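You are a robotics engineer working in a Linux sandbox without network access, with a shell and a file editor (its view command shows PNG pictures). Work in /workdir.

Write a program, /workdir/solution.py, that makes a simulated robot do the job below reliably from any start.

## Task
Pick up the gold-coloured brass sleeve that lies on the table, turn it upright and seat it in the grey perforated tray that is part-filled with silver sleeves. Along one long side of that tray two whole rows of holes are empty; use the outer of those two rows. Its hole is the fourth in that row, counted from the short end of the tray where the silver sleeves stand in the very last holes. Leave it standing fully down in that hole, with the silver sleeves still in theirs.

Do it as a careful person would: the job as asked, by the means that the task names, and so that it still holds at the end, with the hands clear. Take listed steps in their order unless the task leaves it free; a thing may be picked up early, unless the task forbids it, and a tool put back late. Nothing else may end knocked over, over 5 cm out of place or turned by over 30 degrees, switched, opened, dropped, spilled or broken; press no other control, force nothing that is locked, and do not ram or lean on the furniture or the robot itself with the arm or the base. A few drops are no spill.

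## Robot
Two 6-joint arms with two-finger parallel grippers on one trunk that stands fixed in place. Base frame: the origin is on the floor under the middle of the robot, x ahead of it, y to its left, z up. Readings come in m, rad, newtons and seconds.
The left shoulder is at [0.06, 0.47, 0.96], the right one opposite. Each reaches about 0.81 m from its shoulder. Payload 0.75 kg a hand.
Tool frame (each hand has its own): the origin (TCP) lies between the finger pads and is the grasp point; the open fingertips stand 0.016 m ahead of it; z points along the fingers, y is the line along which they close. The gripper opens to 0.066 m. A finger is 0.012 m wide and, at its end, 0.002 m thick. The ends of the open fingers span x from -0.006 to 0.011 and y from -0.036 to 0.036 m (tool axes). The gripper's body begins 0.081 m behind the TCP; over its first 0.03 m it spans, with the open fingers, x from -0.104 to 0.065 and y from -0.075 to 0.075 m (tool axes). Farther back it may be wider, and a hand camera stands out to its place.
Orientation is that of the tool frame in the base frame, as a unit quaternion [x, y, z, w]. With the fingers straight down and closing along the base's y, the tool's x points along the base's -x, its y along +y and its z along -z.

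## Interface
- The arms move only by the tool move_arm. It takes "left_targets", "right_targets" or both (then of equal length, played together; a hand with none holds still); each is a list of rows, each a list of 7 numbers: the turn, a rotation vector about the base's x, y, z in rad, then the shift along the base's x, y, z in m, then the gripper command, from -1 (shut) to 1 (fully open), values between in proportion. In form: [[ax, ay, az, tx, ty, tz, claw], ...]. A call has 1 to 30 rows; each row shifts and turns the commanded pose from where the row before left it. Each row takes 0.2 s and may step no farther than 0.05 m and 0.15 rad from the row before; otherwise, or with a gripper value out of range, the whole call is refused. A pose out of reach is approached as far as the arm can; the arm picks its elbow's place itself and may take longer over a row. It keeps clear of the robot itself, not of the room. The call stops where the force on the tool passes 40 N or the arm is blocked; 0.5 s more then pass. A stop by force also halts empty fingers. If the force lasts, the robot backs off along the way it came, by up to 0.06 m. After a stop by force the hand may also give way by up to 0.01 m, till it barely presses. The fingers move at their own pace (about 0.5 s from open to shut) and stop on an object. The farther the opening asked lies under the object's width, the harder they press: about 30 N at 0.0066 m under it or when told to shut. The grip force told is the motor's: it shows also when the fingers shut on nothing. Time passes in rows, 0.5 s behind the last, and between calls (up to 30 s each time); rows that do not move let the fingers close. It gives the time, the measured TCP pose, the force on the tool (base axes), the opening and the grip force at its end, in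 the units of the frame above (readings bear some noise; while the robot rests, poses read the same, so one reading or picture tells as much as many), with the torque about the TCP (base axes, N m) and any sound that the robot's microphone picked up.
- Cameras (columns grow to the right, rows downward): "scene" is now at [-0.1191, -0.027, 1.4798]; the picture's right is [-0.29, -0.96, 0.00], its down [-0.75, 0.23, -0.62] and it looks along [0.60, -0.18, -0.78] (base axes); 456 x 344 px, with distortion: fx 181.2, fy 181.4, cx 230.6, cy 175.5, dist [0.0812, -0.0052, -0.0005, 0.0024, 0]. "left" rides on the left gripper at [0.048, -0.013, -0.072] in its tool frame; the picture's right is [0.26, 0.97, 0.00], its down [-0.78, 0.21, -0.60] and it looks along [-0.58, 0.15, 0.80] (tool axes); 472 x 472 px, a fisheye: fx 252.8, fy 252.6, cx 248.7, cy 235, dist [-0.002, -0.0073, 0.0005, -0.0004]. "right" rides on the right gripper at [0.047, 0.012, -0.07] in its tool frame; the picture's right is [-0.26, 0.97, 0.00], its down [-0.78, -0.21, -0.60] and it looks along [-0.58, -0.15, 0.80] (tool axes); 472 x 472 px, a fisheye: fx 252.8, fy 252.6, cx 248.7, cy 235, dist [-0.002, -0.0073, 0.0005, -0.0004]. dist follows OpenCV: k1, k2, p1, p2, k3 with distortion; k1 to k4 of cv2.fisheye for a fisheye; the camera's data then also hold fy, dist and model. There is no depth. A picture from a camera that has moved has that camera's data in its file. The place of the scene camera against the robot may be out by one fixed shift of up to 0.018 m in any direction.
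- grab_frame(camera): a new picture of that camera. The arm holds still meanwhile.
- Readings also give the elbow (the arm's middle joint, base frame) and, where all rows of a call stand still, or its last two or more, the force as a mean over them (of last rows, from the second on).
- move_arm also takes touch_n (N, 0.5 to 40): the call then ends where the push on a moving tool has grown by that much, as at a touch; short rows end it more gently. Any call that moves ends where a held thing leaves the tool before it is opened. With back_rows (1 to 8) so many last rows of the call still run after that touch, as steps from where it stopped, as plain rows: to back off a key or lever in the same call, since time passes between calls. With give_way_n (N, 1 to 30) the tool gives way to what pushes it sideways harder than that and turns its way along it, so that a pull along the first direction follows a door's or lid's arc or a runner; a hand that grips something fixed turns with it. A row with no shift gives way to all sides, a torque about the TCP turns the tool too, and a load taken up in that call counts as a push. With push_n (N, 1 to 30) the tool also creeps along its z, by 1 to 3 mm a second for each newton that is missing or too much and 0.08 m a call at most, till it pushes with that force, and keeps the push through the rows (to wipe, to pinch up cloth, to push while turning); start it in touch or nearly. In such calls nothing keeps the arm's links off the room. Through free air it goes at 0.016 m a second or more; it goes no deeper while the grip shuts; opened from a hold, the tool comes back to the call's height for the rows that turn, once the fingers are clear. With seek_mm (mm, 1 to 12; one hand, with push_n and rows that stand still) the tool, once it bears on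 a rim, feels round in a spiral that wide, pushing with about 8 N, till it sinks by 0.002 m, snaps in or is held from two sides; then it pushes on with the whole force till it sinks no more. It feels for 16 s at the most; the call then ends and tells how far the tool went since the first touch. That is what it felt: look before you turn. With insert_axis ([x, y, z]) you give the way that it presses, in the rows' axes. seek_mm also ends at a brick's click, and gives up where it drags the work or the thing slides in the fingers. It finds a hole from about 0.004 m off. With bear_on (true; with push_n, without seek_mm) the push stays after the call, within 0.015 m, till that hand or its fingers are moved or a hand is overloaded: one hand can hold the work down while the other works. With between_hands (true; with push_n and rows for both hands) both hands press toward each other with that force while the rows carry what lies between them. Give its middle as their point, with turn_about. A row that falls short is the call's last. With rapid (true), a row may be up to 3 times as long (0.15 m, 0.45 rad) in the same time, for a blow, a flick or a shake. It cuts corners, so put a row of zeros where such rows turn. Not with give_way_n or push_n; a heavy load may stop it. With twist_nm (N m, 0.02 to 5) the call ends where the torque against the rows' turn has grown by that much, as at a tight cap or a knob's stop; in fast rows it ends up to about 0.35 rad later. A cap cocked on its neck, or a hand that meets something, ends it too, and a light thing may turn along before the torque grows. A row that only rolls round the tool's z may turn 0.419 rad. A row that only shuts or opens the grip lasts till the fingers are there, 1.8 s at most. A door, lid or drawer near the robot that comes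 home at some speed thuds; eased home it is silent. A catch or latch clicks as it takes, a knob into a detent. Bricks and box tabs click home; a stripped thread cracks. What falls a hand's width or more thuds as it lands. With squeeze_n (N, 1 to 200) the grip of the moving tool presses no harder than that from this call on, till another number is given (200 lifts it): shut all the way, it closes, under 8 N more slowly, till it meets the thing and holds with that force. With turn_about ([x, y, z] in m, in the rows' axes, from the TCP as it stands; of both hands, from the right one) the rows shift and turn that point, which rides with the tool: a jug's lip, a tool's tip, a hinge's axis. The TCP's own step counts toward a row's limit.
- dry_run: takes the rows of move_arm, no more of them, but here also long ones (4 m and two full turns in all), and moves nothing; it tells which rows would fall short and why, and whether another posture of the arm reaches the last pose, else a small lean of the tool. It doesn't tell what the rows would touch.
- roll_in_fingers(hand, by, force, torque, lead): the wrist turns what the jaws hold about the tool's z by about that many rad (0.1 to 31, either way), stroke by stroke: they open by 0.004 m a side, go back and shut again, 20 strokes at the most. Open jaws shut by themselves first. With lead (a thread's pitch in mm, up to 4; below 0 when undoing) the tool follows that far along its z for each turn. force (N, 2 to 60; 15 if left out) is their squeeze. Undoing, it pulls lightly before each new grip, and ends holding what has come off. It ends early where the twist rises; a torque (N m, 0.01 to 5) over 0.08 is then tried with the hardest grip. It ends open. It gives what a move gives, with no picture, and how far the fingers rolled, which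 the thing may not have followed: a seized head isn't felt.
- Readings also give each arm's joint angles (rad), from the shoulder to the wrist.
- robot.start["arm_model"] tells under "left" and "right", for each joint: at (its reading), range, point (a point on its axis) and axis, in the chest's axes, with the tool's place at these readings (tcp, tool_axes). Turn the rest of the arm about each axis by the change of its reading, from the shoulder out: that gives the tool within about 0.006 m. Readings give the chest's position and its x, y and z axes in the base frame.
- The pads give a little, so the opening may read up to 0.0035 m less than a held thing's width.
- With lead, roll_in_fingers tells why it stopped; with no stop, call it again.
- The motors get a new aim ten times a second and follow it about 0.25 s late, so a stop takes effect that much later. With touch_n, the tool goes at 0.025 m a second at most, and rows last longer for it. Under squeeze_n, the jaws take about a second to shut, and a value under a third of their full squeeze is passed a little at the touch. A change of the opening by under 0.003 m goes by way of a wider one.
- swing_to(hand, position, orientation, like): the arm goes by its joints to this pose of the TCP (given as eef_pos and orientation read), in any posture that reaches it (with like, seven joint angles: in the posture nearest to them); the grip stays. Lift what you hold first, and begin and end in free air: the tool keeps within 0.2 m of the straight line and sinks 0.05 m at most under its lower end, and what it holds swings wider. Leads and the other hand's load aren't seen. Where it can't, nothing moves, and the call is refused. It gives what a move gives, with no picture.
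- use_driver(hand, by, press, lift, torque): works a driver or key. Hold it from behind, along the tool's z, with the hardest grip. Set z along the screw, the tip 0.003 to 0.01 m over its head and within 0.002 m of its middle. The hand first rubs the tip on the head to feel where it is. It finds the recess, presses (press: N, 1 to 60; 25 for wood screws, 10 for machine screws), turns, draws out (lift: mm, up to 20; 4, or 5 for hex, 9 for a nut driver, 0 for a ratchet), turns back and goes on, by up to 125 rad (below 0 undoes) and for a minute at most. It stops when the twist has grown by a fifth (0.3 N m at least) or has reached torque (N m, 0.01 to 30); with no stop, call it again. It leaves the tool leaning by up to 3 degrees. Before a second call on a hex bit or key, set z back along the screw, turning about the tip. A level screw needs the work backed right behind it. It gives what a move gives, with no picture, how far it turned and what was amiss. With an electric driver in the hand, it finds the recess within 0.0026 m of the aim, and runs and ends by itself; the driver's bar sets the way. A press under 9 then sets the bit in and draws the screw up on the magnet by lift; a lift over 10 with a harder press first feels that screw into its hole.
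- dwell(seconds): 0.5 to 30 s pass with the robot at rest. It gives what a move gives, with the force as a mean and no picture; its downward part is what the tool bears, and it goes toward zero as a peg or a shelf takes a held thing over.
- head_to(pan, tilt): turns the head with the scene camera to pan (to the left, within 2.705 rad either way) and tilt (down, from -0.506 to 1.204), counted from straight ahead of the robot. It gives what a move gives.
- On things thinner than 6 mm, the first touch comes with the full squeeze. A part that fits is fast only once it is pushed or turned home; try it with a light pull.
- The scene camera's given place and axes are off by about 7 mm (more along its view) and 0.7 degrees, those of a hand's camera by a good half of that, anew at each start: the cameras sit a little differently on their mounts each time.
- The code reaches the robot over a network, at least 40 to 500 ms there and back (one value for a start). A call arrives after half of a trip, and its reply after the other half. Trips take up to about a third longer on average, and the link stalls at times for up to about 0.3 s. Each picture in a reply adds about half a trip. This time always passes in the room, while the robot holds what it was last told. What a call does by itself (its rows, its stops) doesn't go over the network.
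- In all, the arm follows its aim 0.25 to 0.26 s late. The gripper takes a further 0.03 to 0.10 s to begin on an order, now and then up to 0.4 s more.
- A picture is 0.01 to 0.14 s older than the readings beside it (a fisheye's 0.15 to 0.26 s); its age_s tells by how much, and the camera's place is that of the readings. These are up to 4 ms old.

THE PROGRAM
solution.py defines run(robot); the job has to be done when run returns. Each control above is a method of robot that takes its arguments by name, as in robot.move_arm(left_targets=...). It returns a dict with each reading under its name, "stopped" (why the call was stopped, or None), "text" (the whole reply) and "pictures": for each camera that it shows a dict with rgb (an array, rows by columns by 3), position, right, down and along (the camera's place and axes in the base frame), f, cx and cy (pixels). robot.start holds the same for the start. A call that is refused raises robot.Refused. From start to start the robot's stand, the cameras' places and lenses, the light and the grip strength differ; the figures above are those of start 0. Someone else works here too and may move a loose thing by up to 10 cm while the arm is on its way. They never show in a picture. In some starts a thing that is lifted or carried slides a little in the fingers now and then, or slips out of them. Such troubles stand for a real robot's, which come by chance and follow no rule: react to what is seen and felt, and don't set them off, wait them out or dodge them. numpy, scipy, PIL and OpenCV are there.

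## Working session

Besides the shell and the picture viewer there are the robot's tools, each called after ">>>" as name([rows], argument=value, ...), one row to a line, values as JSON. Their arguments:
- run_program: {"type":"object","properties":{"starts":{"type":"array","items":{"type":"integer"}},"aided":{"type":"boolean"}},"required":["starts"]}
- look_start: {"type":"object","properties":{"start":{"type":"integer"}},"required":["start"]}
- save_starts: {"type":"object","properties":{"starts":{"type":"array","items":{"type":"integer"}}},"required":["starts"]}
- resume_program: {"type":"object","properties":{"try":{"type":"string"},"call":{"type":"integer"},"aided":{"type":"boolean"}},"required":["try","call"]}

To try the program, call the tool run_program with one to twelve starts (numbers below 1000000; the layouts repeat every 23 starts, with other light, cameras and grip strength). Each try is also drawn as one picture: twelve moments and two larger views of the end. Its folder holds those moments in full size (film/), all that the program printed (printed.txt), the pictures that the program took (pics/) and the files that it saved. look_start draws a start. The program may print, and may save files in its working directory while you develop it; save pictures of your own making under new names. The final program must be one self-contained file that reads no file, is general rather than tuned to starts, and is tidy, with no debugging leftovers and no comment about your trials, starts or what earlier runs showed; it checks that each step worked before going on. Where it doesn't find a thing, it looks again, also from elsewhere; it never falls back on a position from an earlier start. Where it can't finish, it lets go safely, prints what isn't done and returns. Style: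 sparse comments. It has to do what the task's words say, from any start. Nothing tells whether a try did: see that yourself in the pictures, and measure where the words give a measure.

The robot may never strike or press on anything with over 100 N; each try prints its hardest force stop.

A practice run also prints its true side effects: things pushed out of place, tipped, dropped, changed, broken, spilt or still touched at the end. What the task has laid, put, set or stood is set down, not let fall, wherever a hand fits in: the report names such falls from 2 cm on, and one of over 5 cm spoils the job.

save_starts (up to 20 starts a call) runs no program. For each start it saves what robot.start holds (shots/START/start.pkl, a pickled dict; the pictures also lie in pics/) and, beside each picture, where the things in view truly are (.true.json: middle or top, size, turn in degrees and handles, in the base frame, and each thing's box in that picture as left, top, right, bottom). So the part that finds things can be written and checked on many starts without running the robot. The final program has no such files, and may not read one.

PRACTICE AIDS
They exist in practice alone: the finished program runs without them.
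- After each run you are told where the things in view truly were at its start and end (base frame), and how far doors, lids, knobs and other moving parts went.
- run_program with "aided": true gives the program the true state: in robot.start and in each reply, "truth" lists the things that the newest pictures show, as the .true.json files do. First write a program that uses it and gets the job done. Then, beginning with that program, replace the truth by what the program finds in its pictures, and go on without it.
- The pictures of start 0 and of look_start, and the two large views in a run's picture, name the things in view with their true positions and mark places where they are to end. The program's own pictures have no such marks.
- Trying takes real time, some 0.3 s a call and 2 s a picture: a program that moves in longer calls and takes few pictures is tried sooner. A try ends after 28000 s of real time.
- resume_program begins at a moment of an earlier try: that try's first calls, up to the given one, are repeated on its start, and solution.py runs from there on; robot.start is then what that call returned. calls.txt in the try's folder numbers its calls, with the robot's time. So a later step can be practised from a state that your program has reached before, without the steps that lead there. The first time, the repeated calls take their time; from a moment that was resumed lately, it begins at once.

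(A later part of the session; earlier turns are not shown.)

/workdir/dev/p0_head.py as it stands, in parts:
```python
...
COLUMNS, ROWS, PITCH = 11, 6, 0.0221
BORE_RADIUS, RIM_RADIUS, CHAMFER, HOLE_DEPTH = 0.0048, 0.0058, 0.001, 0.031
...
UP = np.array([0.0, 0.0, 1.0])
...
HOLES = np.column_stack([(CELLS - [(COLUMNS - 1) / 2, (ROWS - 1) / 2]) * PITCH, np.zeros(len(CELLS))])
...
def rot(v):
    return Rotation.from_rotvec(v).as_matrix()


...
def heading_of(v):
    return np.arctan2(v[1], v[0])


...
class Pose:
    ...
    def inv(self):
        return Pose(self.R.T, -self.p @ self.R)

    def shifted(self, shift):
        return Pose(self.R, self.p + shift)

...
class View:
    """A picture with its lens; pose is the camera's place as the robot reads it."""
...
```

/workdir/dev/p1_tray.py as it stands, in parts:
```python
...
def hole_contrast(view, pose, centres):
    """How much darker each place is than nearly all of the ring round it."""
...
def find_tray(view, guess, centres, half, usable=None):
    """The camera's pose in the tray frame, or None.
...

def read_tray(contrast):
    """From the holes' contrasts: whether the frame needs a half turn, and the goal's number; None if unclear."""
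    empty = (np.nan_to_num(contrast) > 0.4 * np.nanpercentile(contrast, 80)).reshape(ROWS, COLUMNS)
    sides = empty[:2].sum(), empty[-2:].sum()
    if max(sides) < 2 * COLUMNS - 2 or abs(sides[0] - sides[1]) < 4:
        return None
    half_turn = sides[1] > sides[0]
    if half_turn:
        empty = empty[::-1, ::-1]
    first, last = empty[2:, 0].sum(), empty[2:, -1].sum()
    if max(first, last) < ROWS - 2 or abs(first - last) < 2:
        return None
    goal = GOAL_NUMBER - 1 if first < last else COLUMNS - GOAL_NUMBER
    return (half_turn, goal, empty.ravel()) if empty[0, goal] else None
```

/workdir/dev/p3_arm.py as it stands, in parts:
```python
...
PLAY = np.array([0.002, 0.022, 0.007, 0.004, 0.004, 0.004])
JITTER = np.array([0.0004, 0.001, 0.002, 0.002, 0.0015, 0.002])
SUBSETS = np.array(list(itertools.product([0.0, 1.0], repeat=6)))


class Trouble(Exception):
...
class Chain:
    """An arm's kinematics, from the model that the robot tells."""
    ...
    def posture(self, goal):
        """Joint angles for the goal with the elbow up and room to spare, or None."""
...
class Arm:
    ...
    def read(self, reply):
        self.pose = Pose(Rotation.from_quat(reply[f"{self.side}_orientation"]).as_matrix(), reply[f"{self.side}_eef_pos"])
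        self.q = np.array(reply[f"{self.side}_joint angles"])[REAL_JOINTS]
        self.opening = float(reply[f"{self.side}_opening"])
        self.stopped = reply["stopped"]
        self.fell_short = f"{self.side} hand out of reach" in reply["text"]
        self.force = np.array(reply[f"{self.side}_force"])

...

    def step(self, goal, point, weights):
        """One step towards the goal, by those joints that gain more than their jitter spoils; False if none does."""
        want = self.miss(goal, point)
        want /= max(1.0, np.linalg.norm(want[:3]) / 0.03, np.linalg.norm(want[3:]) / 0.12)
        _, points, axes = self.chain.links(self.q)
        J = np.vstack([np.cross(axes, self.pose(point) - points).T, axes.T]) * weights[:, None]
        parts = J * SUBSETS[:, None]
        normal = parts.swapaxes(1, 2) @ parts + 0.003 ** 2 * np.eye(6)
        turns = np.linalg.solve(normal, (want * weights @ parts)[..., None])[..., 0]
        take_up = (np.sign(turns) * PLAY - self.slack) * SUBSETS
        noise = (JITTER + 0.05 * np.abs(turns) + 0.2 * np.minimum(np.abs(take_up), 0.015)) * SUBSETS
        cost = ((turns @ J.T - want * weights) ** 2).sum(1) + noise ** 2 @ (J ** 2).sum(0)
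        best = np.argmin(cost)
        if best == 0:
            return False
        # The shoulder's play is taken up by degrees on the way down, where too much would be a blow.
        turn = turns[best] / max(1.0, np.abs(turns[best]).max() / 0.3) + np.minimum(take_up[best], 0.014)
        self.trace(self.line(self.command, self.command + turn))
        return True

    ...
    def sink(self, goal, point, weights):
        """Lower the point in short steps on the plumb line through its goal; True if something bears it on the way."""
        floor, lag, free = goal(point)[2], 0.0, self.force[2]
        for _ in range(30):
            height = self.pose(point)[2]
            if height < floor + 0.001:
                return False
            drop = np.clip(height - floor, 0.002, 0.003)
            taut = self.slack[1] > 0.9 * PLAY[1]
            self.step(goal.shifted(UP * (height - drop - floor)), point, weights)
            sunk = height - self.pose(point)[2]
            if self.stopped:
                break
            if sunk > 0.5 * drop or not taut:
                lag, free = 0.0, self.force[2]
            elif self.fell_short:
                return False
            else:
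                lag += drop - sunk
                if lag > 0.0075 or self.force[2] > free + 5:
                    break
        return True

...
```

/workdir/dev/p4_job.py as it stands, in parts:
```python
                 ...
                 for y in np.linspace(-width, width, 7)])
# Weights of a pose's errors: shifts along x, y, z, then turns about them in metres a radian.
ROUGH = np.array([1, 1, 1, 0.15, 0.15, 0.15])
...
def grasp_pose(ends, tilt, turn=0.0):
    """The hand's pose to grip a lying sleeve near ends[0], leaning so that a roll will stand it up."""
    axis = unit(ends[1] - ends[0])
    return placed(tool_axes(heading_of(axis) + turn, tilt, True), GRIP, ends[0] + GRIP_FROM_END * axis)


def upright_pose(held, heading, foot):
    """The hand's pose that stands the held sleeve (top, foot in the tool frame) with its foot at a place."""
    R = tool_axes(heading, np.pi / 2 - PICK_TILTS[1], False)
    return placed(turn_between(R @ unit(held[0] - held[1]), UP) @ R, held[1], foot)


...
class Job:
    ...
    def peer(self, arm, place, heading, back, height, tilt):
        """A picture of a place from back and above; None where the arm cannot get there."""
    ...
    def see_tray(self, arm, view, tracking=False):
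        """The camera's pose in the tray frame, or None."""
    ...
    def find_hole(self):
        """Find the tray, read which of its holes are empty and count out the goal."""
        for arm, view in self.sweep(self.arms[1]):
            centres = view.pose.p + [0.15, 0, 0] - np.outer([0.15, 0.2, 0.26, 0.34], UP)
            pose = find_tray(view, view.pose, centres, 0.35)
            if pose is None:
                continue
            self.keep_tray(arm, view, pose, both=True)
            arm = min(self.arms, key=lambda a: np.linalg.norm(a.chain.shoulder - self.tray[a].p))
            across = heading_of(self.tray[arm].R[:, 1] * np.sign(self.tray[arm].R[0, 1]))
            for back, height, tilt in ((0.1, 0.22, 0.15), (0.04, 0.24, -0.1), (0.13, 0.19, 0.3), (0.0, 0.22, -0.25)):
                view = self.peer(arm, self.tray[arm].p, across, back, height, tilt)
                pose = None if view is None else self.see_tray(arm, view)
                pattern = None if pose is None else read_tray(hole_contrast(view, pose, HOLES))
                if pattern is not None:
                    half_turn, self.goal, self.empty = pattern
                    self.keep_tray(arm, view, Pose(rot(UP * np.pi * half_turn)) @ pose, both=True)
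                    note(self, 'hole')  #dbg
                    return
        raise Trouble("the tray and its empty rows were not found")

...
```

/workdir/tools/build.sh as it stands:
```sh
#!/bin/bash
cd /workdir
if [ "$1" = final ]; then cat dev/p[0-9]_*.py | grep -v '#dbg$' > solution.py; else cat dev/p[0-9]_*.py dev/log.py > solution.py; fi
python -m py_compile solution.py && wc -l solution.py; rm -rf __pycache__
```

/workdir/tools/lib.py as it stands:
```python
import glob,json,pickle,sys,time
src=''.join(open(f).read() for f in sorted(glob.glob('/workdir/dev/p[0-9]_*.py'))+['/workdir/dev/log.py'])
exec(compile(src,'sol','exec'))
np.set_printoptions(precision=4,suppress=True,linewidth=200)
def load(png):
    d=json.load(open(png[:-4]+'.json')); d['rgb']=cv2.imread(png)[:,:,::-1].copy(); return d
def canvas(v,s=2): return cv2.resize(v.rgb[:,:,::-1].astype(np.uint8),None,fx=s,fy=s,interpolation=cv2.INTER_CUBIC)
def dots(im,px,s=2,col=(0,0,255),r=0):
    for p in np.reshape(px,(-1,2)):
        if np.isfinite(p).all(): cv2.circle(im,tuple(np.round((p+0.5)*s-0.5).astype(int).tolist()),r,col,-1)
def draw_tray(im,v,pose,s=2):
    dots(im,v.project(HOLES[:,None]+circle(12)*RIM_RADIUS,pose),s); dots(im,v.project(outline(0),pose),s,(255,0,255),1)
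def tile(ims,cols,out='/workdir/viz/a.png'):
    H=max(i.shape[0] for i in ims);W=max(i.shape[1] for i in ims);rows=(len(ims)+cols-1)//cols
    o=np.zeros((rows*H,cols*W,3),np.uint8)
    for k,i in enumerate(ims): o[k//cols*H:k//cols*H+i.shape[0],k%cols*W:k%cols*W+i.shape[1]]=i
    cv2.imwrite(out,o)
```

View /workdir/runs/011_start5/film.png

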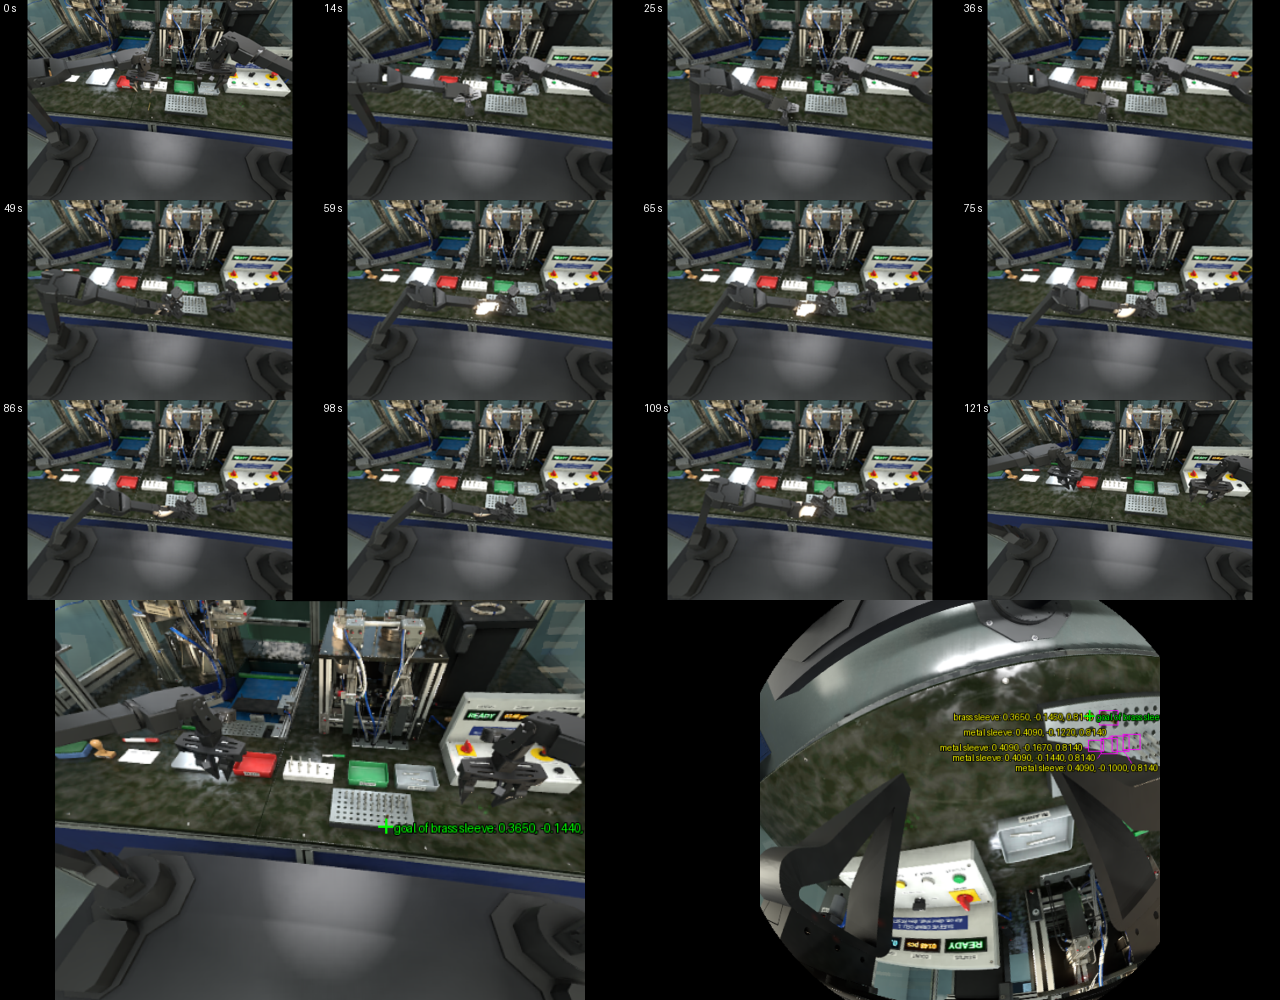

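```bash
cd /workdir && ls runs/011_start4/pics | head -12; cat tools/tile.py; python tools/tile.py viz/a.png 1 2 $(ls runs/011_start4/pics/*right.png | sed -n 2,5p)
```

```text
000_left.json
000_left.png
000_right.json
000_right.png
000_scene.json
000_scene.png
001_right.json
001_right.png
003_right.json
003_right.png
005_right.json
005_right.png
import sys,cv2,numpy as np
out,scale,cols=sys.argv[1],float(sys.argv[2]),int(sys.argv[3])
ims=[cv2.imread(f) for f in sys.argv[4:]]
ims=[cv2.resize(i,None,fx=scale,fy=scale,interpolation=cv2.INTER_CUBIC if scale>1 else cv2.INTER_AREA) for i in ims]
for i,f in zip(ims,sys.argv[4:]): cv2.putText(i,'/'.join(f.split('/')[-3::2]),(3,14),0,0.45,(0,255,255),1)
H=max(i.shape[0] for i in ims);W=max(i.shape[1] for i in ims)
rows=(len(ims)+cols-1)//cols
o=np.zeros((rows*H,cols*W,3),np.uint8)
for k,i in enumerate(ims): o[k//cols*H:k//cols*H+i.shape[0],k%cols*W:k%cols*W+i.shape[1]]=i
cv2.imwrite(out,o)
```

View /workdir/viz/a.png

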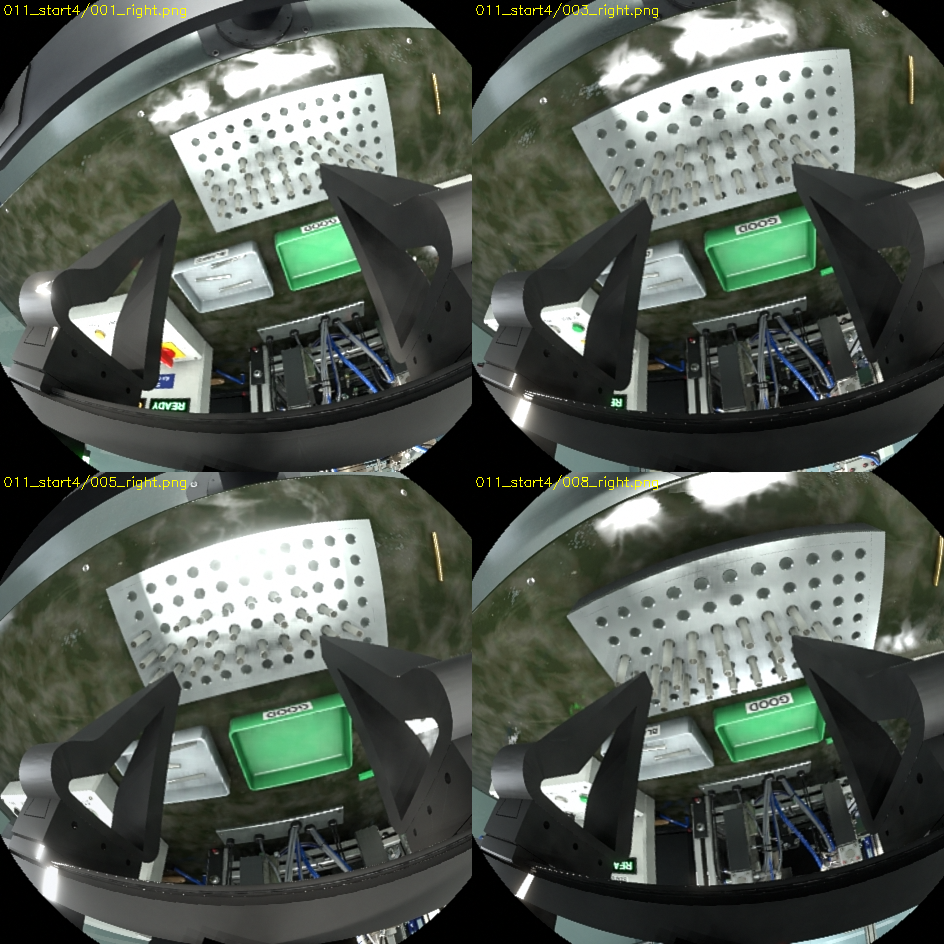

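```bash
cd /workdir && grep -h " hole " runs/01[01]*/notes.txt; cat > tools/t_read.py <<'E'
exec(open('/workdir/tools/lib.py').read())
for d in sorted(glob.glob('/workdir/runs/011*')):
    L=pickle.load(open(d+'/log.pkl','rb'))
    vs=[View(r['pictures']['right']) for n,k,r in L[1:12] if n=='grab_frame' and k['camera']=='right'][:5 if 'start4' in d else 2]
    out=[]
    for v in vs:
        pose=find_tray(v,v.pose,v.pose.p+[0.15,0,0]-np.outer([0.15,0.2,0.26,0.34],UP),0.35)
        if pose is None: continue
        if pose.R[0,0]*0+ (v.pose@pose.inv()).R[0,1]<0: pose=Pose(rot(UP*np.pi))@pose
        c=hole_contrast(v,pose,HOLES); out.append(np.nan_to_num(c/np.nanpercentile(c,80)).reshape(6,11))
    print(d)
    for j in range(6): print(' | '.join(' '.join(f'{int(np.clip(round(x*10),-9,19)):2d}' for x in o[j]) for o in out))
E
python tools/t_read.py
```

```text
3 hole 7 [426.3 -192.0 807.0] .........../.........../...oooooo.o/..ooo.ooooo/.oooooooooo/....ooo....
3 hole 7 [324.6 -150.0 810.1] .........../.........../...oooooo.o/..ooo.ooooo/.oooooooooo/......o....
3 hole 7 [368.2 -146.2 817.2] .........../.........../...oooooo.o/..ooo.ooooo/.oooooooooo/....oo....o
3 hole 7 [368.8 -145.8 817.3] .........../.........../...oooooo.o/..ooo.ooooo/.oooooooooo/....oo....o
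3 hole 7 [423.1 -193.9 811.0] .........../.........../...oooooo.o/..ooo.ooooo/.oooooooooo/...oooo....
3 hole 7 [369.1 -146.8 817.6] .........../.........../...oooooo.o/..ooo.ooooo/.oooooooooo/....ooo...o
3 hole 7 [413.4 -191.6 819.9] .........../.........../...oooooo.o/..ooo.ooooo/.oooooooooo/.oo.ooo....
3 hole 7 [314.8 -141.7 820.3] .........../.........../...oooooo.o/..ooo.ooooo/.oooooooooo/.o..ooo....
/workdir/runs/011_start2
10 11 13  9 10 10 10 11 12 11 11 |  9  8 12 12 13 12 12 12 10  6  9
10 10 10  9 10  9  8  8  6 10  9 | 10  8 11 11 10  8 10  9  9  8  8
10 11 10  1  2  2  0  1  0  8  1 | 11  9 12  1  1 -1  0  1  1  8 -2
 9  9  0  0  1  6  0 -1 -1  0  0 |  9  9  1  2  0  5  1  1  0 -1  1
 9  1  1 -4 -1 -4  2  1  1  1  0 | 10  0  3  2  0  2  1  1  1 -1  1
-6  0  0  0  0  6  3  5  5  5  6 |  5  7 10  7  2  3  4  7  9  7  2
/workdir/runs/011_start3
10 10 11 11 13  9  8  8  8  9 12 | 11 11 14 10 13 10 11 11  9  6 10
10 10 11  9 11  9 11 10 10  9 10 | 10  9 12  8  8  5  7  8  8  6  8
10 10 10 -3  0 -8  2  3  2 11  1 |  9  9 10  1  1  0  0  1  1  9 -1
 9 -1  0  0  0 -5  3  3  1  1  2 | 11 10  3  2  1  7  1  1  0 -1  3
 0  0 -1  0  0  2  1  1  1  1  1 | 11  1  2  1  1  2  2  1  1 -1  0
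 0 -2  0 -4  0  3  0  1 -1  4  8 |  8 12 10  0  2  1  1  8 10  9  6
/workdir/runs/011_start4
10 10  7  5  5  7  8 11  9  7  7 | 10  9 10  9 10 10  8 11 10  5  8 | 13  8  4  2  0  0  2  7  7 10 11 | 11 10  9  9  8  4  5  8  6  7 10 | 14 11  8  6  5  5  6  9 11  9 11
10  9  9  8  8  9 11 10 10  9  8 | 10  9 10 11  9  6  8  8  9  8  8 | 12  8  4  3  1  2  6  8  8  8  8 | 11 10 10 11 11  9  9  9 10 10 11 | 13  8  4  2  1  1  3  6  9  9 11
10 10 11  6  5  4  2  1  3  9  3 | 11 10 11  3  2  1  1  0  2  8 -1 | 11 10  8  4  3  3  6  5  5  7 -2 | 12 11 10  1  2  2  2  1  1 10  0 | 11  6  2  0  0  0  0  3  5  5  0
11 10  2  5  5 14  4  4  3  3  2 | 12 11  2  2  2 11  2  3  2 -1  1 | 11 10  7  7  5 13  3  4  5 -1 -6 | 14 12  0  2  1  1  0  2  1 -1 -9 | 10  8  2  1  0  2  1  4  4 -3 -4
11  1 -2 -2 -8  2  1  2  1  1  2 | 12  0  1  1  0  2  0  1  0  0 -6 | 10  0 -1  5  1 -1 -1  3  3  1 -9 | 13 -9 -1  0  0  4  0  2  3  0 -1 |  9  2 -2  5  5  3  6  3  3 -9 -6
-3  0 -2  0 -2 11  5 10 10 12  8 | -4 -1  0 11  3  2  2 11 11  9  0 | -2 -3  0 17 17 14 10 12 13 13  0 | -1  0 -1 -5  2  0  1  5 10 12 -2 | -2 -4 -1 17 14 13 11 12 11 -1 -1
/workdir/runs/011_start5
10 11 12 11  9  9 11 11  9 10 10 | 10 10 11 10 11  9 12 11 10  5  8
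10 10 11 11 11 10 11 10 10 10  9 |  9  8 10 10  7  7  8  9  9  6  8
 9 10 10  3  3  3  3  4  4  9  2 | 10 10 10  1  1  1  1  1  2  9  0
10 10  2 -5  3  8  1  1  2  3  2 | 11 11  2  1  1  9  1  2  2  0  1
10 -8 -2 -1  2  3  2  3  2  3  1 | 12  1  2  0  1  2  1  1  1  1  0
 0 -1  0 -1  5  5  3  6  7  3  7 |  9 13 11  9  2  2  2 11 12  9  4
/workdir/runs/011_start6
11 10 12 12 12  9  9  8  8  9 10 | 10 10 11  9 10 10  9  9  8  6  8
13 11 10 13 13 10 10  9 11 10 11 | 10  9 11 11 14  8  8 10 10  8  8
10  0  0 -1  3  2  2  3  4  9  2 | 10 10 11  3  2  1  1  1  2  7  1
 0  0  0  0  1  7  1  2  1  2  2 | 12 11  2  1  1  6  1  1  1  0  2
-1  0  0 -5  1  2  2  4  2  2  2 | 13  0  2  2  0  1  2  1  1 -1  2
 0 -5  0  8  6  3  3  4  3  4  8 |  5 -1  0  7  2  2  2  8 10 11  8
/workdir/runs/011_start7
10 10 10  9  8  9 11 10 11  9  9 |  9  7  9 10 13 11 11 11 10  5  8
10  9 10 10 10 12 14 12 13 12 10 |  9  8  8  8  8  6 10 11 10  7  8
10  9  9  3  5  3  0  0  2 10  3 |  9  8  8  2  2  0  1  2  2  8 -1
 9  9  2  4  5  9  4  5  3  4  5 | 10 10  1  2  0 11  1  2  2 -2  1
11  1  3  2  1  2  2  3  3  2  3 | 11  1  2 -1 -1  1  1  1  1  0  3
 1  0 -1 -4  9  9 10 10 10 11  9 |  6  3 10  8  3  4  2 10 10 10  7
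```

```bash
cd /workdir && grep -E "heading|held|align|lower|SHORT| move l" runs/011_start6/notes.txt | awk '{print}' | cut -c1-170 | sed -n '12,75p'
```

```text
22 move l p[411.9 102.3 800.1] q[0.97 0.62 1.66 -0.68 0.7 -1.67] lead[-3 6 15 -47 -45 48] sl[-1. 1. 0.3 1. -1. -1.] F[-6. 8.7 3.2] op0.033
23 move l p[413.4 102.1 798.6] q[0.97 0.62 1.66 -0.7 0.69 -1.65] lead[-3 9 15 -52 -46 55] sl[-1. 1. 0.3 -1. -1. 1.] F[-2.5 2.2 5.] op0.033
24 move l p[413.5 102.1 795.9] q[0.97 0.63 1.66 -0.71 0.68 -1.64] lead[-3 10 15 -45 -45 49] sl[-1. 1. 0.3 -1. -1. 1.] F[-0.2 -0.3 5.1] op0.033
25 move l p[413.8 101.7 795.4] q[0.97 0.63 1.66 -0.71 0.68 -1.63] lead[-3 14 13 -40 -46 42] sl[-1. 1. 0. -1. -1. 1.] F[0.6 -1.3 7.8] op0.0328
26 move l p[414.0 101.2 795.2] q[0.97 0.63 1.66 -0.72 0.68 -1.63] lead[0 20 13 -35 -46 35] sl[0.8 1. 0. -1. -1. 1.] F[1.7 -1.2 10.] op0.0321
27 move l p[414.0 101.2 795.2] q[0.97 0.63 1.66 -0.72 0.68 -1.63] lead[2 24 13 -33 -46 35] sl[1. 1. 0. -0.5 -1. 1.] F[-3. 6.5 11.9] op0.0321
29 move l p[414.0 101.2 795.2] q[0.97 0.63 1.66 -0.72 0.68 -1.63] lead[2 13 13 -25 -38 22] sl[1. 0.5 0. 1. 1. -1.] F[2.1 -1.1 8.8] op0.0322
30 move l p[410.2 98.3 795.3] q[0.98 0.63 1.66 -0.71 0.68 -1.64] lead[-6 13 15 -30 -41 32] sl[1. 0.5 0.3 1. 0.2 -1.] F[-0.8 1. 4.5] op0.0061
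31 held [-11.2 -0.0 5.4 45.1 -0.0 37.9] [-8.7 -4.1 -0.8 47.9 -4.2 31.2]
32 move l p[407.8 102.4 819.6] q[0.97 0.57 1.66 -0.65 0.74 -1.71] lead[-3 -28 17 -45 -48 43] sl[1. -1. 0.6 1. 1. -1.] F[4.1 -8.8 -7.7] op0.0061
33 move l p[411.3 100.4 849.8] q[0.98 0.52 1.66 -0.65 0.76 -1.72] lead[1 -29 15 -37 -41 35] sl[1. -1. 0.3 -1. 1. -1.] F[7.6 -8.9 -8.3] op0.0061
34 heading -46.89339799012678
38 move l p[374.0 -87.4 937.4] q[1.14 0.56 1.51 -1.35 0.27 1.5] lead[10 17 -26 -21 23 29] sl[1. 1. -1. -1. -1. 1.] F[-6.9 14. 4.5] op0.0061
40 move l p[377.5 -111.9 925.3] q[1.16 0.65 1.4 -1.38 0.29 1.54] lead[6 20 -35 7 27 -8] sl[1. 1. -1. -1. 1. 1.] F[-5.4 15.5 5.5] op0.0061
41 move l p[384.3 -137.4 914.4] q[1.16 0.75 1.24 -1.15 0.29 1.31] lead[8 19 -38 -8 25 7] sl[1. 1. -1. 1. 0.5 -1.] F[-6.3 17.9 3.6] op0.0061
42 move l p[386.2 -164.1 905.3] q[1.18 0.86 1.06 -0.95 0.35 1.1] lead[3 20 -49 17 29 -21] sl[1. 1. -1. 1. 1. -1.] F[-6.5 21.5 4.] op0.0061
43 move l p[395.3 -181.9 905.9] q[1.18 0.95 0.9 -0.91 0.4 1.05] lead[7 19 -42 -23 28 21] sl[1. 1. -1. 1. 1. -1.] F[-7.7 25.1 3.9] op0.0061
46 align [-3.8 -10.6 97.8 -5.4 -10.5 32.8] off 11.76 lean 1.4 cams 2 held[-6.2 -5.6 0.3 51.3 -5.7 30.7]
47 move l p[403.0 -184.6 891.7] q[1.18 1. 0.87 -1.08 0.41 1.24] lead[4 23 -49 -9 24 9] sl[-0.5 1. -1. -1. -0. 1.] F[-6.2 21.6 5.9] op0.0061
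48 move l p[404.0 -185.4 890.7] q[1.18 1.01 0.86 -1.13 0.41 1.29] lead[2 18 -44 14 21 -12] sl[-1. 1. -1. -1. -0.8 1.] F[-6.4 21.8 6.1] op0.0061
49 move l p[403.0 -185.1 889.0] q[1.18 1.01 0.86 -1.1 0.41 1.27] lead[0 18 -44 16 21 -17] sl[-1. 1. -1. 1. -0.8 -1.] F[-6.8 15.5 4.2] op0.0061
50 move l p[404.4 -184.4 888.9] q[1.18 1.01 0.86 -1.1 0.41 1.27] lead[1 18 -42 13 21 -14] sl[-0.6 1. -0.7 0.2 -0.8 -0.2] F[-7.2 15.1 5.6] op0.0061
52 align [-2.1 -1.5 81.2 -0.9 0.4 16.3] off 1.03 lean 2.0 cams 2 held[-5.7 -5.8 -0.2 51.5 -5.5 30.6]
53 move l p[405.5 -184.8 883.6] q[1.18 1.02 0.86 -1.09 0.39 1.28] lead[2 23 -42 9 17 -9] sl[-1. 1. -0.7 1. -1. 1.] F[-5.4 10. 4.7] op0.0061
54 move l p[405.4 -185.8 881.8] q[1.18 1.02 0.86 -1.1 0.38 1.28] lead[2 24 -42 15 24 -12] sl[-1. 1. -0.7 -1. -1. 0.3] F[-1.9 1.9 5.] op0.0061
55 move l p[404.8 -185.6 879.2] q[1.18 1.03 0.86 -1.09 0.38 1.27] lead[1 21 -42 41 26 -43] sl[-1. 0.9 -0.7 1. -0.5 -1.] F[-1.4 3.3 3.2] op0.0061
56 move l p[404.1 -185.3 877.0] q[1.18 1.03 0.86 -1.06 0.38 1.23] lead[2 21 -42 10 26 -13] sl[-0.5 0.9 -0.7 1. -0.5 -1.] F[-1.2 -0.4 2.2] op0.0061
58 align [-1.1 -1.8 68.9 -0.6 -1.6 3.9] off 1.71 lean 0.5 cams 2 held[-5.5 -5.9 -0.1 52.0 -5.6 30.2]
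59 move l p[405.6 -185.0 877.4] q[1.18 1.03 0.87 -1.1 0.38 1.28] lead[2 26 -46 18 29 -19] sl[-0.5 1. 1. -1. 0.2 1.] F[0.6 0.4 3.3] op0.0061
60 move l p[405.2 -184.5 871.8] q[1.18 1.04 0.87 -1.1 0.38 1.28] lead[2 20 -46 16 29 -11] sl[-0.5 1. 1. -1. 0.2 1.] F[-6.5 15.8 6.4] op0.0061
61 move l p[405.8 -184.7 872.8] q[1.18 1.04 0.87 -1.12 0.38 1.3] lead[2 19 -46 18 20 -19] sl[-0.5 1. 1. -1. -1. 1.] F[-5.6 16.4 6.5] op0.0061
62 move l p[405.5 -185.2 871.7] q[1.18 1.04 0.86 -1.12 0.37 1.3] lead[2 17 -44 12 16 -14] sl[-0.5 0.9 1. -1. -1. -1.] F[-8.2 21.6 6.9] op0.0061
63 move l p[404.1 -186.0 871.5] q[1.18 1.04 0.86 -1.1 0.37 1.27] lead[2 -29 -44 21 23 -20] sl[-0.5 -1. 1. 1. -1. -1.] F[0.7 -3.3 -8.] op0.0061
64 move l p[404.7 -186.1 877.7] q[1.17 1.03 0.86 -1.07 0.37 1.24] lead[0 -27 -42 19 23 -18] sl[-1. -1. 1. 1. -1. -1.] F[0.7 -2.9 -8.7] op0.0061
65 move l p[408.2 -186.3 878.3] q[1.16 1.03 0.86 -1. 0.33 1.16] lead[3 -25 -42 22 26 -27] sl[-1. -0.9 1. 1. -1. -1.] F[3.7 -13.2 -9.4] op0.0061
66 move l p[405.2 -186.6 875.4] q[1.16 1.02 0.86 -0.92 0.33 1.07] lead[3 -24 -42 -8 26 4] sl[-1. -0.9 1. 1. -1. -1.] F[0.6 -3.5 -6.7] op0.0061
67 move l p[406.9 -188.2 878.2] q[1.15 1.02 0.86 -0.92 0.3 1.05] lead[2 -24 -28 -11 16 6] sl[-1. -0.9 1. 0.2 -1. -1.] F[2.9 -14.6 -8.4] op0.0061
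68 move l p[406.3 -187.4 875.3] q[1.14 1.02 0.87 -0.85 0.3 0.99] lead[1 -22 -32 -10 21 9] sl[-1. -0.8 1. 1. -1. -1.] F[6.8 -21.2 -8.8] op0.0061
69 move l p[407.5 -186.2 873.0] q[1.14 1.02 0.88 -0.86 0.28 0.99] lead[0 -22 -30 -4 16 5] sl[-1. -0.8 1. -1. -1. 1.] F[6.6 -23.2 -9.6] op0.0061
70 move l p[407.2 -186.0 869.4] q[1.14 1.02 0.9 -0.94 0.24 1.06] lead[4 -22 -35 2 25 1] sl[-1. -0.8 1. -1. -1. 1.] F[6.1 -21.5 -11.5] op0.0061
71 move l p[406.7 -185.8 867.9] q[1.13 1.02 0.91 -0.93 0.23 1.05] lead[2 -20 -30 -11 16 12] sl[-1. -0.7 1. 1. -1. -1.] F[3.2 -14.2 -9.6] op0.0061
72 move l p[406.7 -185.7 867.7] q[1.13 1.02 0.91 -0.93 0.22 1.05] lead[1 -20 -32 20 22 -23] sl[-1. -0.7 0.7 1. -1. -1.] F[5.2 -19.3 -10.1] op0.0061
73 move l p[406.4 -185.1 866.3] q[1.13 1.02 0.91 -0.88 0.22 1.] lead[2 -20 -33 0 22 0] sl[-0.6 -0.7 0.6 1. -1. -1.] F[2.4 -11. -8.3] op0.0061
75 align [-0.3 0.1 57.8 -0.0 -1.2 -7.2] off 1.21 lean 1.2 cams 2 held[-5.3 -5.4 0.7 52.4 -5.7 30.6]
76 move l p[408.0 -185.6 866.1] q[1.12 1.02 0.92 -0.85 0.18 0.93] lead[1 -18 -23 -31 14 30] sl[-1. -0.6 1. 1. -1. -1.] F[2.1 -16.3 -9.6] op0.0061
77 move l p[406.3 -184.1 861.6] q[1.12 1.02 0.93 -0.87 0.18 0.95] lead[1 -18 -29 -10 18 13] sl[-1. -0.6 1. -1. -1. 1.] F[2.8 -16.8 -9.7] op0.0061
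78 move l p[406.0 -183.9 858.2] q[1.11 1.02 0.95 -0.82 0.11 0.88] lead[3 -18 -28 -85 16 86] sl[-1. -0.6 1. 1. -1. -1.] F[0.7 -15.2 -12.9] op0.0061
78 lower False [15.3]
81 move l p[406.4 -183.0 855.2] q[1.09 1.02 0.98 -0.85 0.04 0.89] lead[4 -17 -33 -54 20 52] sl[-1. -0.5 1. -1. -1. 1.] F[-1. -11.8 -11.4] op0.0061
82 move l p[406.3 -183.0 855.4] q[1.09 1.02 0.98 -0.84 0.03 0.88] lead[6 -17 -29 -68 22 66] sl[0. -0.5 1. 1. -0.5 -1.] F[-1.9 -11. -11.4] op0.0061
83 move l p[406.1 -182.3 854.3] q[1.09 1.02 0.99 -0.82 0.03 0.86] lead[6 -15 -28 -84 27 82] sl[0. -0.5 1. 1. -1. -1.] F[0.3 -11. -9.9] op0.0061
84 move l p[405.9 -182.2 854.3] q[1.09 1.02 0.99 -0.8 0.03 0.83] lead[6 -15 -25 -103 20 101] sl[0. -0.5 1. 1. -1. -1.] F[-0.5 -11.2 -11.1] op0.0061
85 move l p[405.8 -182.1 854.1] q[1.09 1.02 0.99 -0.79 0.03 0.81] lead[6 -15 -20 -119 14 118] sl[0. -0.5 1. 1. -1. -1.] F[0.4 -7. -8.3] op0.0061
86 move l p[405.4 -181.9 853.0] q[1.09 1.02 1. -0.77 0.02 0.79] lead[9 -15 -23 -135 19 135] sl[1. -0.5 1. 1. -1. -1.] F[-0.1 -13.4 -11.9] op0.0061
87 move l p[405.0 -181.1 851.7] q[1.09 1.02 1. -0.77 0.01 0.79] lead[9 -15 -23 -135 21 140] sl[1. -0.5 0.9 1. -0.5 -1.] F[-1.3 -13.2 -12.1] op0.0061
88 move l p[405.0 -180.9 851.5] q[1.09 1.01 1. -0.76 0.01 0.79] lead[9 -15 -23 -135 21 140] sl[1. -0.5 1. 1. -1. -1.] F[-0.7 -11.4 -9.9] op0.0061 SHORT : row 1 (row 1: th
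89 move l p[406.1 -181.9 853.6] q[1.08 1.02 1.01 -0.79 -0.04 0.8] lead[6 8 -28 -107 22 120] sl[-1. 1. 1. -1. -1. 1.] F[-1.5 -1.4 3.1] op0.0061
90 move l p[407.1 -181.2 852.8] q[1.07 1.02 1.01 -0.82 -0.05 0.84] lead[9 12 -30 -66 27 75] sl[0.5 1. 0.7 -1. -1. 1.] F[-1.5 -2.1 1.9] op0.0061
91 move l p[406.1 -181.3 849.0] q[1.07 1.02 1.01 -0.84 -0.05 0.84] lead[9 12 -30 -39 25 45] sl[0.5 1. 0.7 -1. -1. -1.] F[-0.5 5.1 7.9] op0.0061
92 move l p[406.5 -180.9 846.3] q[1.07 1.03 1.01 -0.82 -0.06 0.83] lead[11 12 -30 96 23 -88] sl[1. 1. 0.7 1. -1. -1.] F[0.5 10.2 11.5] op0.0061
93 move l p[406.6 -181.1 843.2] q[1.07 1.04 1.01 -0.75 -0.07 0.76] lead[13 12 -30 160 20 -152] sl[1. 1. 0.7 1. -1. -1.] F[-0.4 9.7 11.6] op0.0061
94 move l p[407.0 -181.2 840.6] q[1.07 1.04 1.01 -0.66 -0.08 0.66] lead[13 14 -28 157 18 -146] sl[1. 1. 1. 1. -1. -1.] F[-0.3 5.1 7.4] op0.0061
95 move l p[407.3 -181.5 840.2] q[1.07 1.04 1.01 -0.57 -0.08 0.58] lead[14 17 -28 182 19 -174] sl[1. 1. 1. 1. -0.7 -1.] F[0.2 16.2 13.1] op0.0061
95 lower True [33.1]
```

```bash
cd /workdir && cat > tools/t_head.py <<'E'
exec(open('/workdir/tools/lib.py').read())
L=pickle.load(open('/workdir/runs/011_start6/log.pkl','rb'))
ch=Chain(L[0][2],'left'); print(ch.shoulder,ch.span,ch.range.T)
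for hole in ([0.415,-0.194,0.813],[0.365,-0.144,0.813],[0.315,-0.144,0.813]):
  hole=np.array(hole); print(hole)
  for tilt in (22,26,30,34,38):
    ends=np.array([[0,0,0],[0.065,0,0]]); held=grasp_pose(ends,np.radians(tilt)).inv()(ends)
    row=[]
    for off in (-10,0,10,15,20,25,30,40):
        h=heading_of(hole-ch.shoulder)+np.radians(off)
        ps=[upright_pose(held,h,hole+UP*z) for z in (0.04,-HOLE_DEPTH)]
        qs=[ch.posture(p) for p in ps]
        spare=ch.span-np.linalg.norm(ps[1](ch.wrist)-ch.shoulder)
        row.append(f'{off:3d}:'+('   --      ' if any(q is None for q in qs) else f'{qs[0][4]:.2f}/{qs[1][4]:.2f}')+f' s{spare*1e3:3.0f}')
    print(tilt,' '.join(row))
E
python tools/t_head.py
```

```text
[0.06   0.4701 0.9601] 0.6058537736301224 [[-3.0543 -1.8151  0.0349 -3.0543 -1.8326 -3.0543]
 [ 3.0543  1.2217  3.1067  3.0543  2.1991  3.0543]]
[ 0.415 -0.194  0.813]
22 -10:0.22/0.23 s 43   0:   --       s 47  10:0.22/0.23 s 43  15:0.33/0.33 s 38  20:0.45/0.43 s 31  25:   --       s 23  30:   --       s 13  40:   --       s-12
26 -10:0.27/0.21 s 38   0:0.14/0.01 s 42  10:0.27/0.21 s 38  15:0.37/0.32 s 33  20:0.48/0.43 s 27  25:   --       s 19  30:   --       s  9  40:   --       s-15
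30 -10:0.36/0.26 s 32   0:0.27/0.14 s 36  10:0.36/0.26 s 32  15:0.45/0.36 s 27  20:   --       s 21  25:   --       s 13  30:   --       s  4  40:   --       s-18
34 -10:0.48/0.35 s 25   0:0.41/0.27 s 28  10:0.48/0.35 s 25  15:0.55/0.44 s 20  20:   --       s 14  25:   --       s  7  30:   --       s -2  40:   --       s-23
38 -10:0.62/0.48 s 16   0:0.56/0.41 s 19  10:0.62/0.48 s 16  15:   --       s 12  20:   --       s  7  25:   --       s -0  30:   --       s -9  40:   --       s-29
[ 0.365 -0.144  0.813]
22 -10:0.29/0.39 s110   0:   --       s114  10:0.29/0.39 s110  15:0.37/0.44 s105  20:0.46/0.51 s 98  25:0.55/0.58 s 89  30:0.65/0.66 s 79  40:0.86/0.84 s 54
26 -10:0.23/0.30 s105   0:   --       s109  10:0.23/0.30 s105  15:0.32/0.37 s100  20:0.42/0.44 s 94  25:0.53/0.53 s 85  30:0.63/0.62 s 75  40:0.85/0.82 s 51
30 -10:0.21/0.23 s 99   0:   --       s103  10:0.21/0.23 s 99  15:0.32/0.31 s 95  20:0.42/0.40 s 88  25:0.53/0.50 s 80  30:0.63/0.60 s 71  40:0.85/0.80 s 48
34 -10:0.26/0.19 s 92   0:0.15/0.00 s 95  10:0.26/0.19 s 92  15:0.35/0.29 s 88  20:0.45/0.39 s 81  25:0.55/0.49 s 74  30:0.66/0.59 s 65  40:0.87/0.81 s 43
38 -10:0.35/0.23 s 83   0:0.27/0.12 s 87  10:0.35/0.23 s 83  15:0.42/0.32 s 79  20:0.51/0.41 s 74  25:0.60/0.51 s 67  30:0.70/0.61 s 58  40:0.91/0.82 s 38
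[ 0.315 -0.144  0.813]
22 -10:0.33/0.44 s131   0:   --       s135  10:0.33/0.44 s131  15:0.40/0.49 s125  20:0.48/0.54 s118  25:0.57/0.61 s110  30:0.66/0.68 s 99  40:0.85/0.84 s 74
26 -10:0.25/0.35 s126   0:   --       s130  10:0.25/0.35 s126  15:0.34/0.40 s121  20:0.43/0.47 s114  25:0.53/0.55 s106  30:0.63/0.63 s 96  40:0.83/0.81 s 71
30 -10:0.21/0.26 s120   0:   --       s124  10:0.21/0.26 s120  15:0.31/0.33 s115  20:0.41/0.42 s109  25:0.52/0.50 s101  30:0.62/0.60 s 91  40:0.83/0.79 s 68
34 -10:0.23/0.20 s113   0:   --       s116  10:0.23/0.20 s113  15:0.32/0.29 s108  20:0.42/0.38 s102  25:0.53/0.48 s 94  30:0.63/0.58 s 85  40:0.84/0.78 s 63
38 -10:0.30/0.20 s104   0:0.21/0.06 s108  10:0.30/0.20 s104  15:0.38/0.29 s100  20:0.47/0.39 s 94  25:0.56/0.48 s 87  30:0.66/0.58 s 79  40:0.86/0.78 s 58
```

```bash
cd /workdir && python - <<'E'
import re
def sub(f,a,b):
    s=open(f).read(); assert s.count(a)==1,(f,a,s.count(a)); open(f,'w').write(s.replace(a,b))
sub('dev/p1_tray.py','''def read_tray(contrast):
    """From the holes' contrasts: whether the frame needs a half turn, and the goal's number; None if unclear."""
    empty = (np.nan_to_num(contrast) > 0.4 * np.nanpercentile(contrast, 80)).reshape(ROWS, COLUMNS)
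    sides''','''def open_holes(view, pose):
    """The holes that the picture shows to be empty; a hidden one counts as filled."""
    contrast = hole_contrast(view, pose, HOLES)
    return np.nan_to_num(contrast) > 0.5 * np.nanpercentile(contrast, 80)


def read_tray(empty):
    """Whether the tray frame needs a half turn, and in that frame the goal and the empty holes; None if unclear."""
    empty = empty.reshape(ROWS, COLUMNS)
    sides''')
sub('dev/p1_tray.py','if max(first, last) < ROWS - 2 or abs(first - last) < 2:','if max(first, last) < ROWS - 3 or abs(first - last) < 2:')
sub('dev/p4_job.py','''            across = heading_of(self.tray[arm].R[:, 1] * np.sign(self.tray[arm].R[0, 1]))
            for back, height, tilt in ((0.1, 0.22, 0.15), (0.04, 0.24, -0.1), (0.13, 0.19, 0.3), (0.0, 0.22, -0.25)):
                view = self.peer(arm, self.tray[arm].p, across, back, height, tilt)
                pose = None if view is None else self.see_tray(arm, view)
                pattern = None if pose is None else read_tray(hole_contrast(view, pose, HOLES))
                if pattern is not None:
''','''            across = heading_of(self.tray[arm].R[:, 1] * np.sign(self.tray[arm].R[0, 1]))
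            empty = np.zeros(len(HOLES), bool)
            for aside, back, height, tilt in SURVEY:
                view = self.peer(arm, self.tray[arm]([aside, 0, 0]), across, back, height, tilt)
                pose = None if view is None else self.see_tray(arm, view)
                if pose is None:
                    continue
                empty |= open_holes(view, pose)
                pattern = read_tray(empty)
                if pattern is not None:
''')
sub('dev/p4_job.py','''# Weights of''','''# Views of the tray: the camera's place along it, before it and above it, and the hand's lean.
SURVEY = [(0.0, 0.1, 0.24, 0.27), (0.06, 0.09, 0.22, 0.25), (-0.06, 0.09, 0.22, 0.25), (0.0, 0.02, 0.24, 0.0)]
# Weights of''')
sub('dev/p3_arm.py','''    def step(self, goal, point, weights):''','''    def step(self, goal, point, weights, subsets=SUBSETS):''')
sub('dev/p3_arm.py','''        parts = J * SUBSETS[:, None]
''','''        parts = J * subsets[:, None]
''')
sub('dev/p3_arm.py','''        take_up = (np.sign(turns) * PLAY - self.slack) * SUBSETS
        noise = (JITTER + 0.05 * np.abs(turns) + 0.2 * np.minimum(np.abs(take_up), 0.015)) * SUBSETS
''','''        # The shoulder's play is taken up by degrees on the way down, where too much would be a blow.
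        take_up = np.minimum(np.sign(turns) * PLAY - self.slack, 0.014) * subsets
        noise = (JITTER + 0.05 * np.abs(turns) + 0.2 * np.abs(take_up)) * subsets
''')
sub('dev/p3_arm.py','''        if best == 0:
            return False
        # The shoulder's play is taken up by degrees on the way down, where too much would be a blow.
        turn = turns[best] / max(1.0, np.abs(turns[best]).max() / 0.3) + np.minimum(take_up[best], 0.014)
''','''        if not subsets[best].any():
            return False
        turn = turns[best] / max(1.0, np.abs(turns[best]).max() / 0.3) + take_up[best]
''')
sub('dev/p3_arm.py','''            self.step(goal.shifted(UP * (height - drop - floor)), point, weights)
''','''            self.step(goal.shifted(UP * (height - drop - floor)), point, weights, WITH_SHOULDER)
''')
sub('dev/p3_arm.py','''repeat=6)))
''','''repeat=6)))
WITH_SHOULDER = SUBSETS[SUBSETS[:, 1] > 0]
''')
E
tools/build.sh
```

```text
1168 solution.py
```

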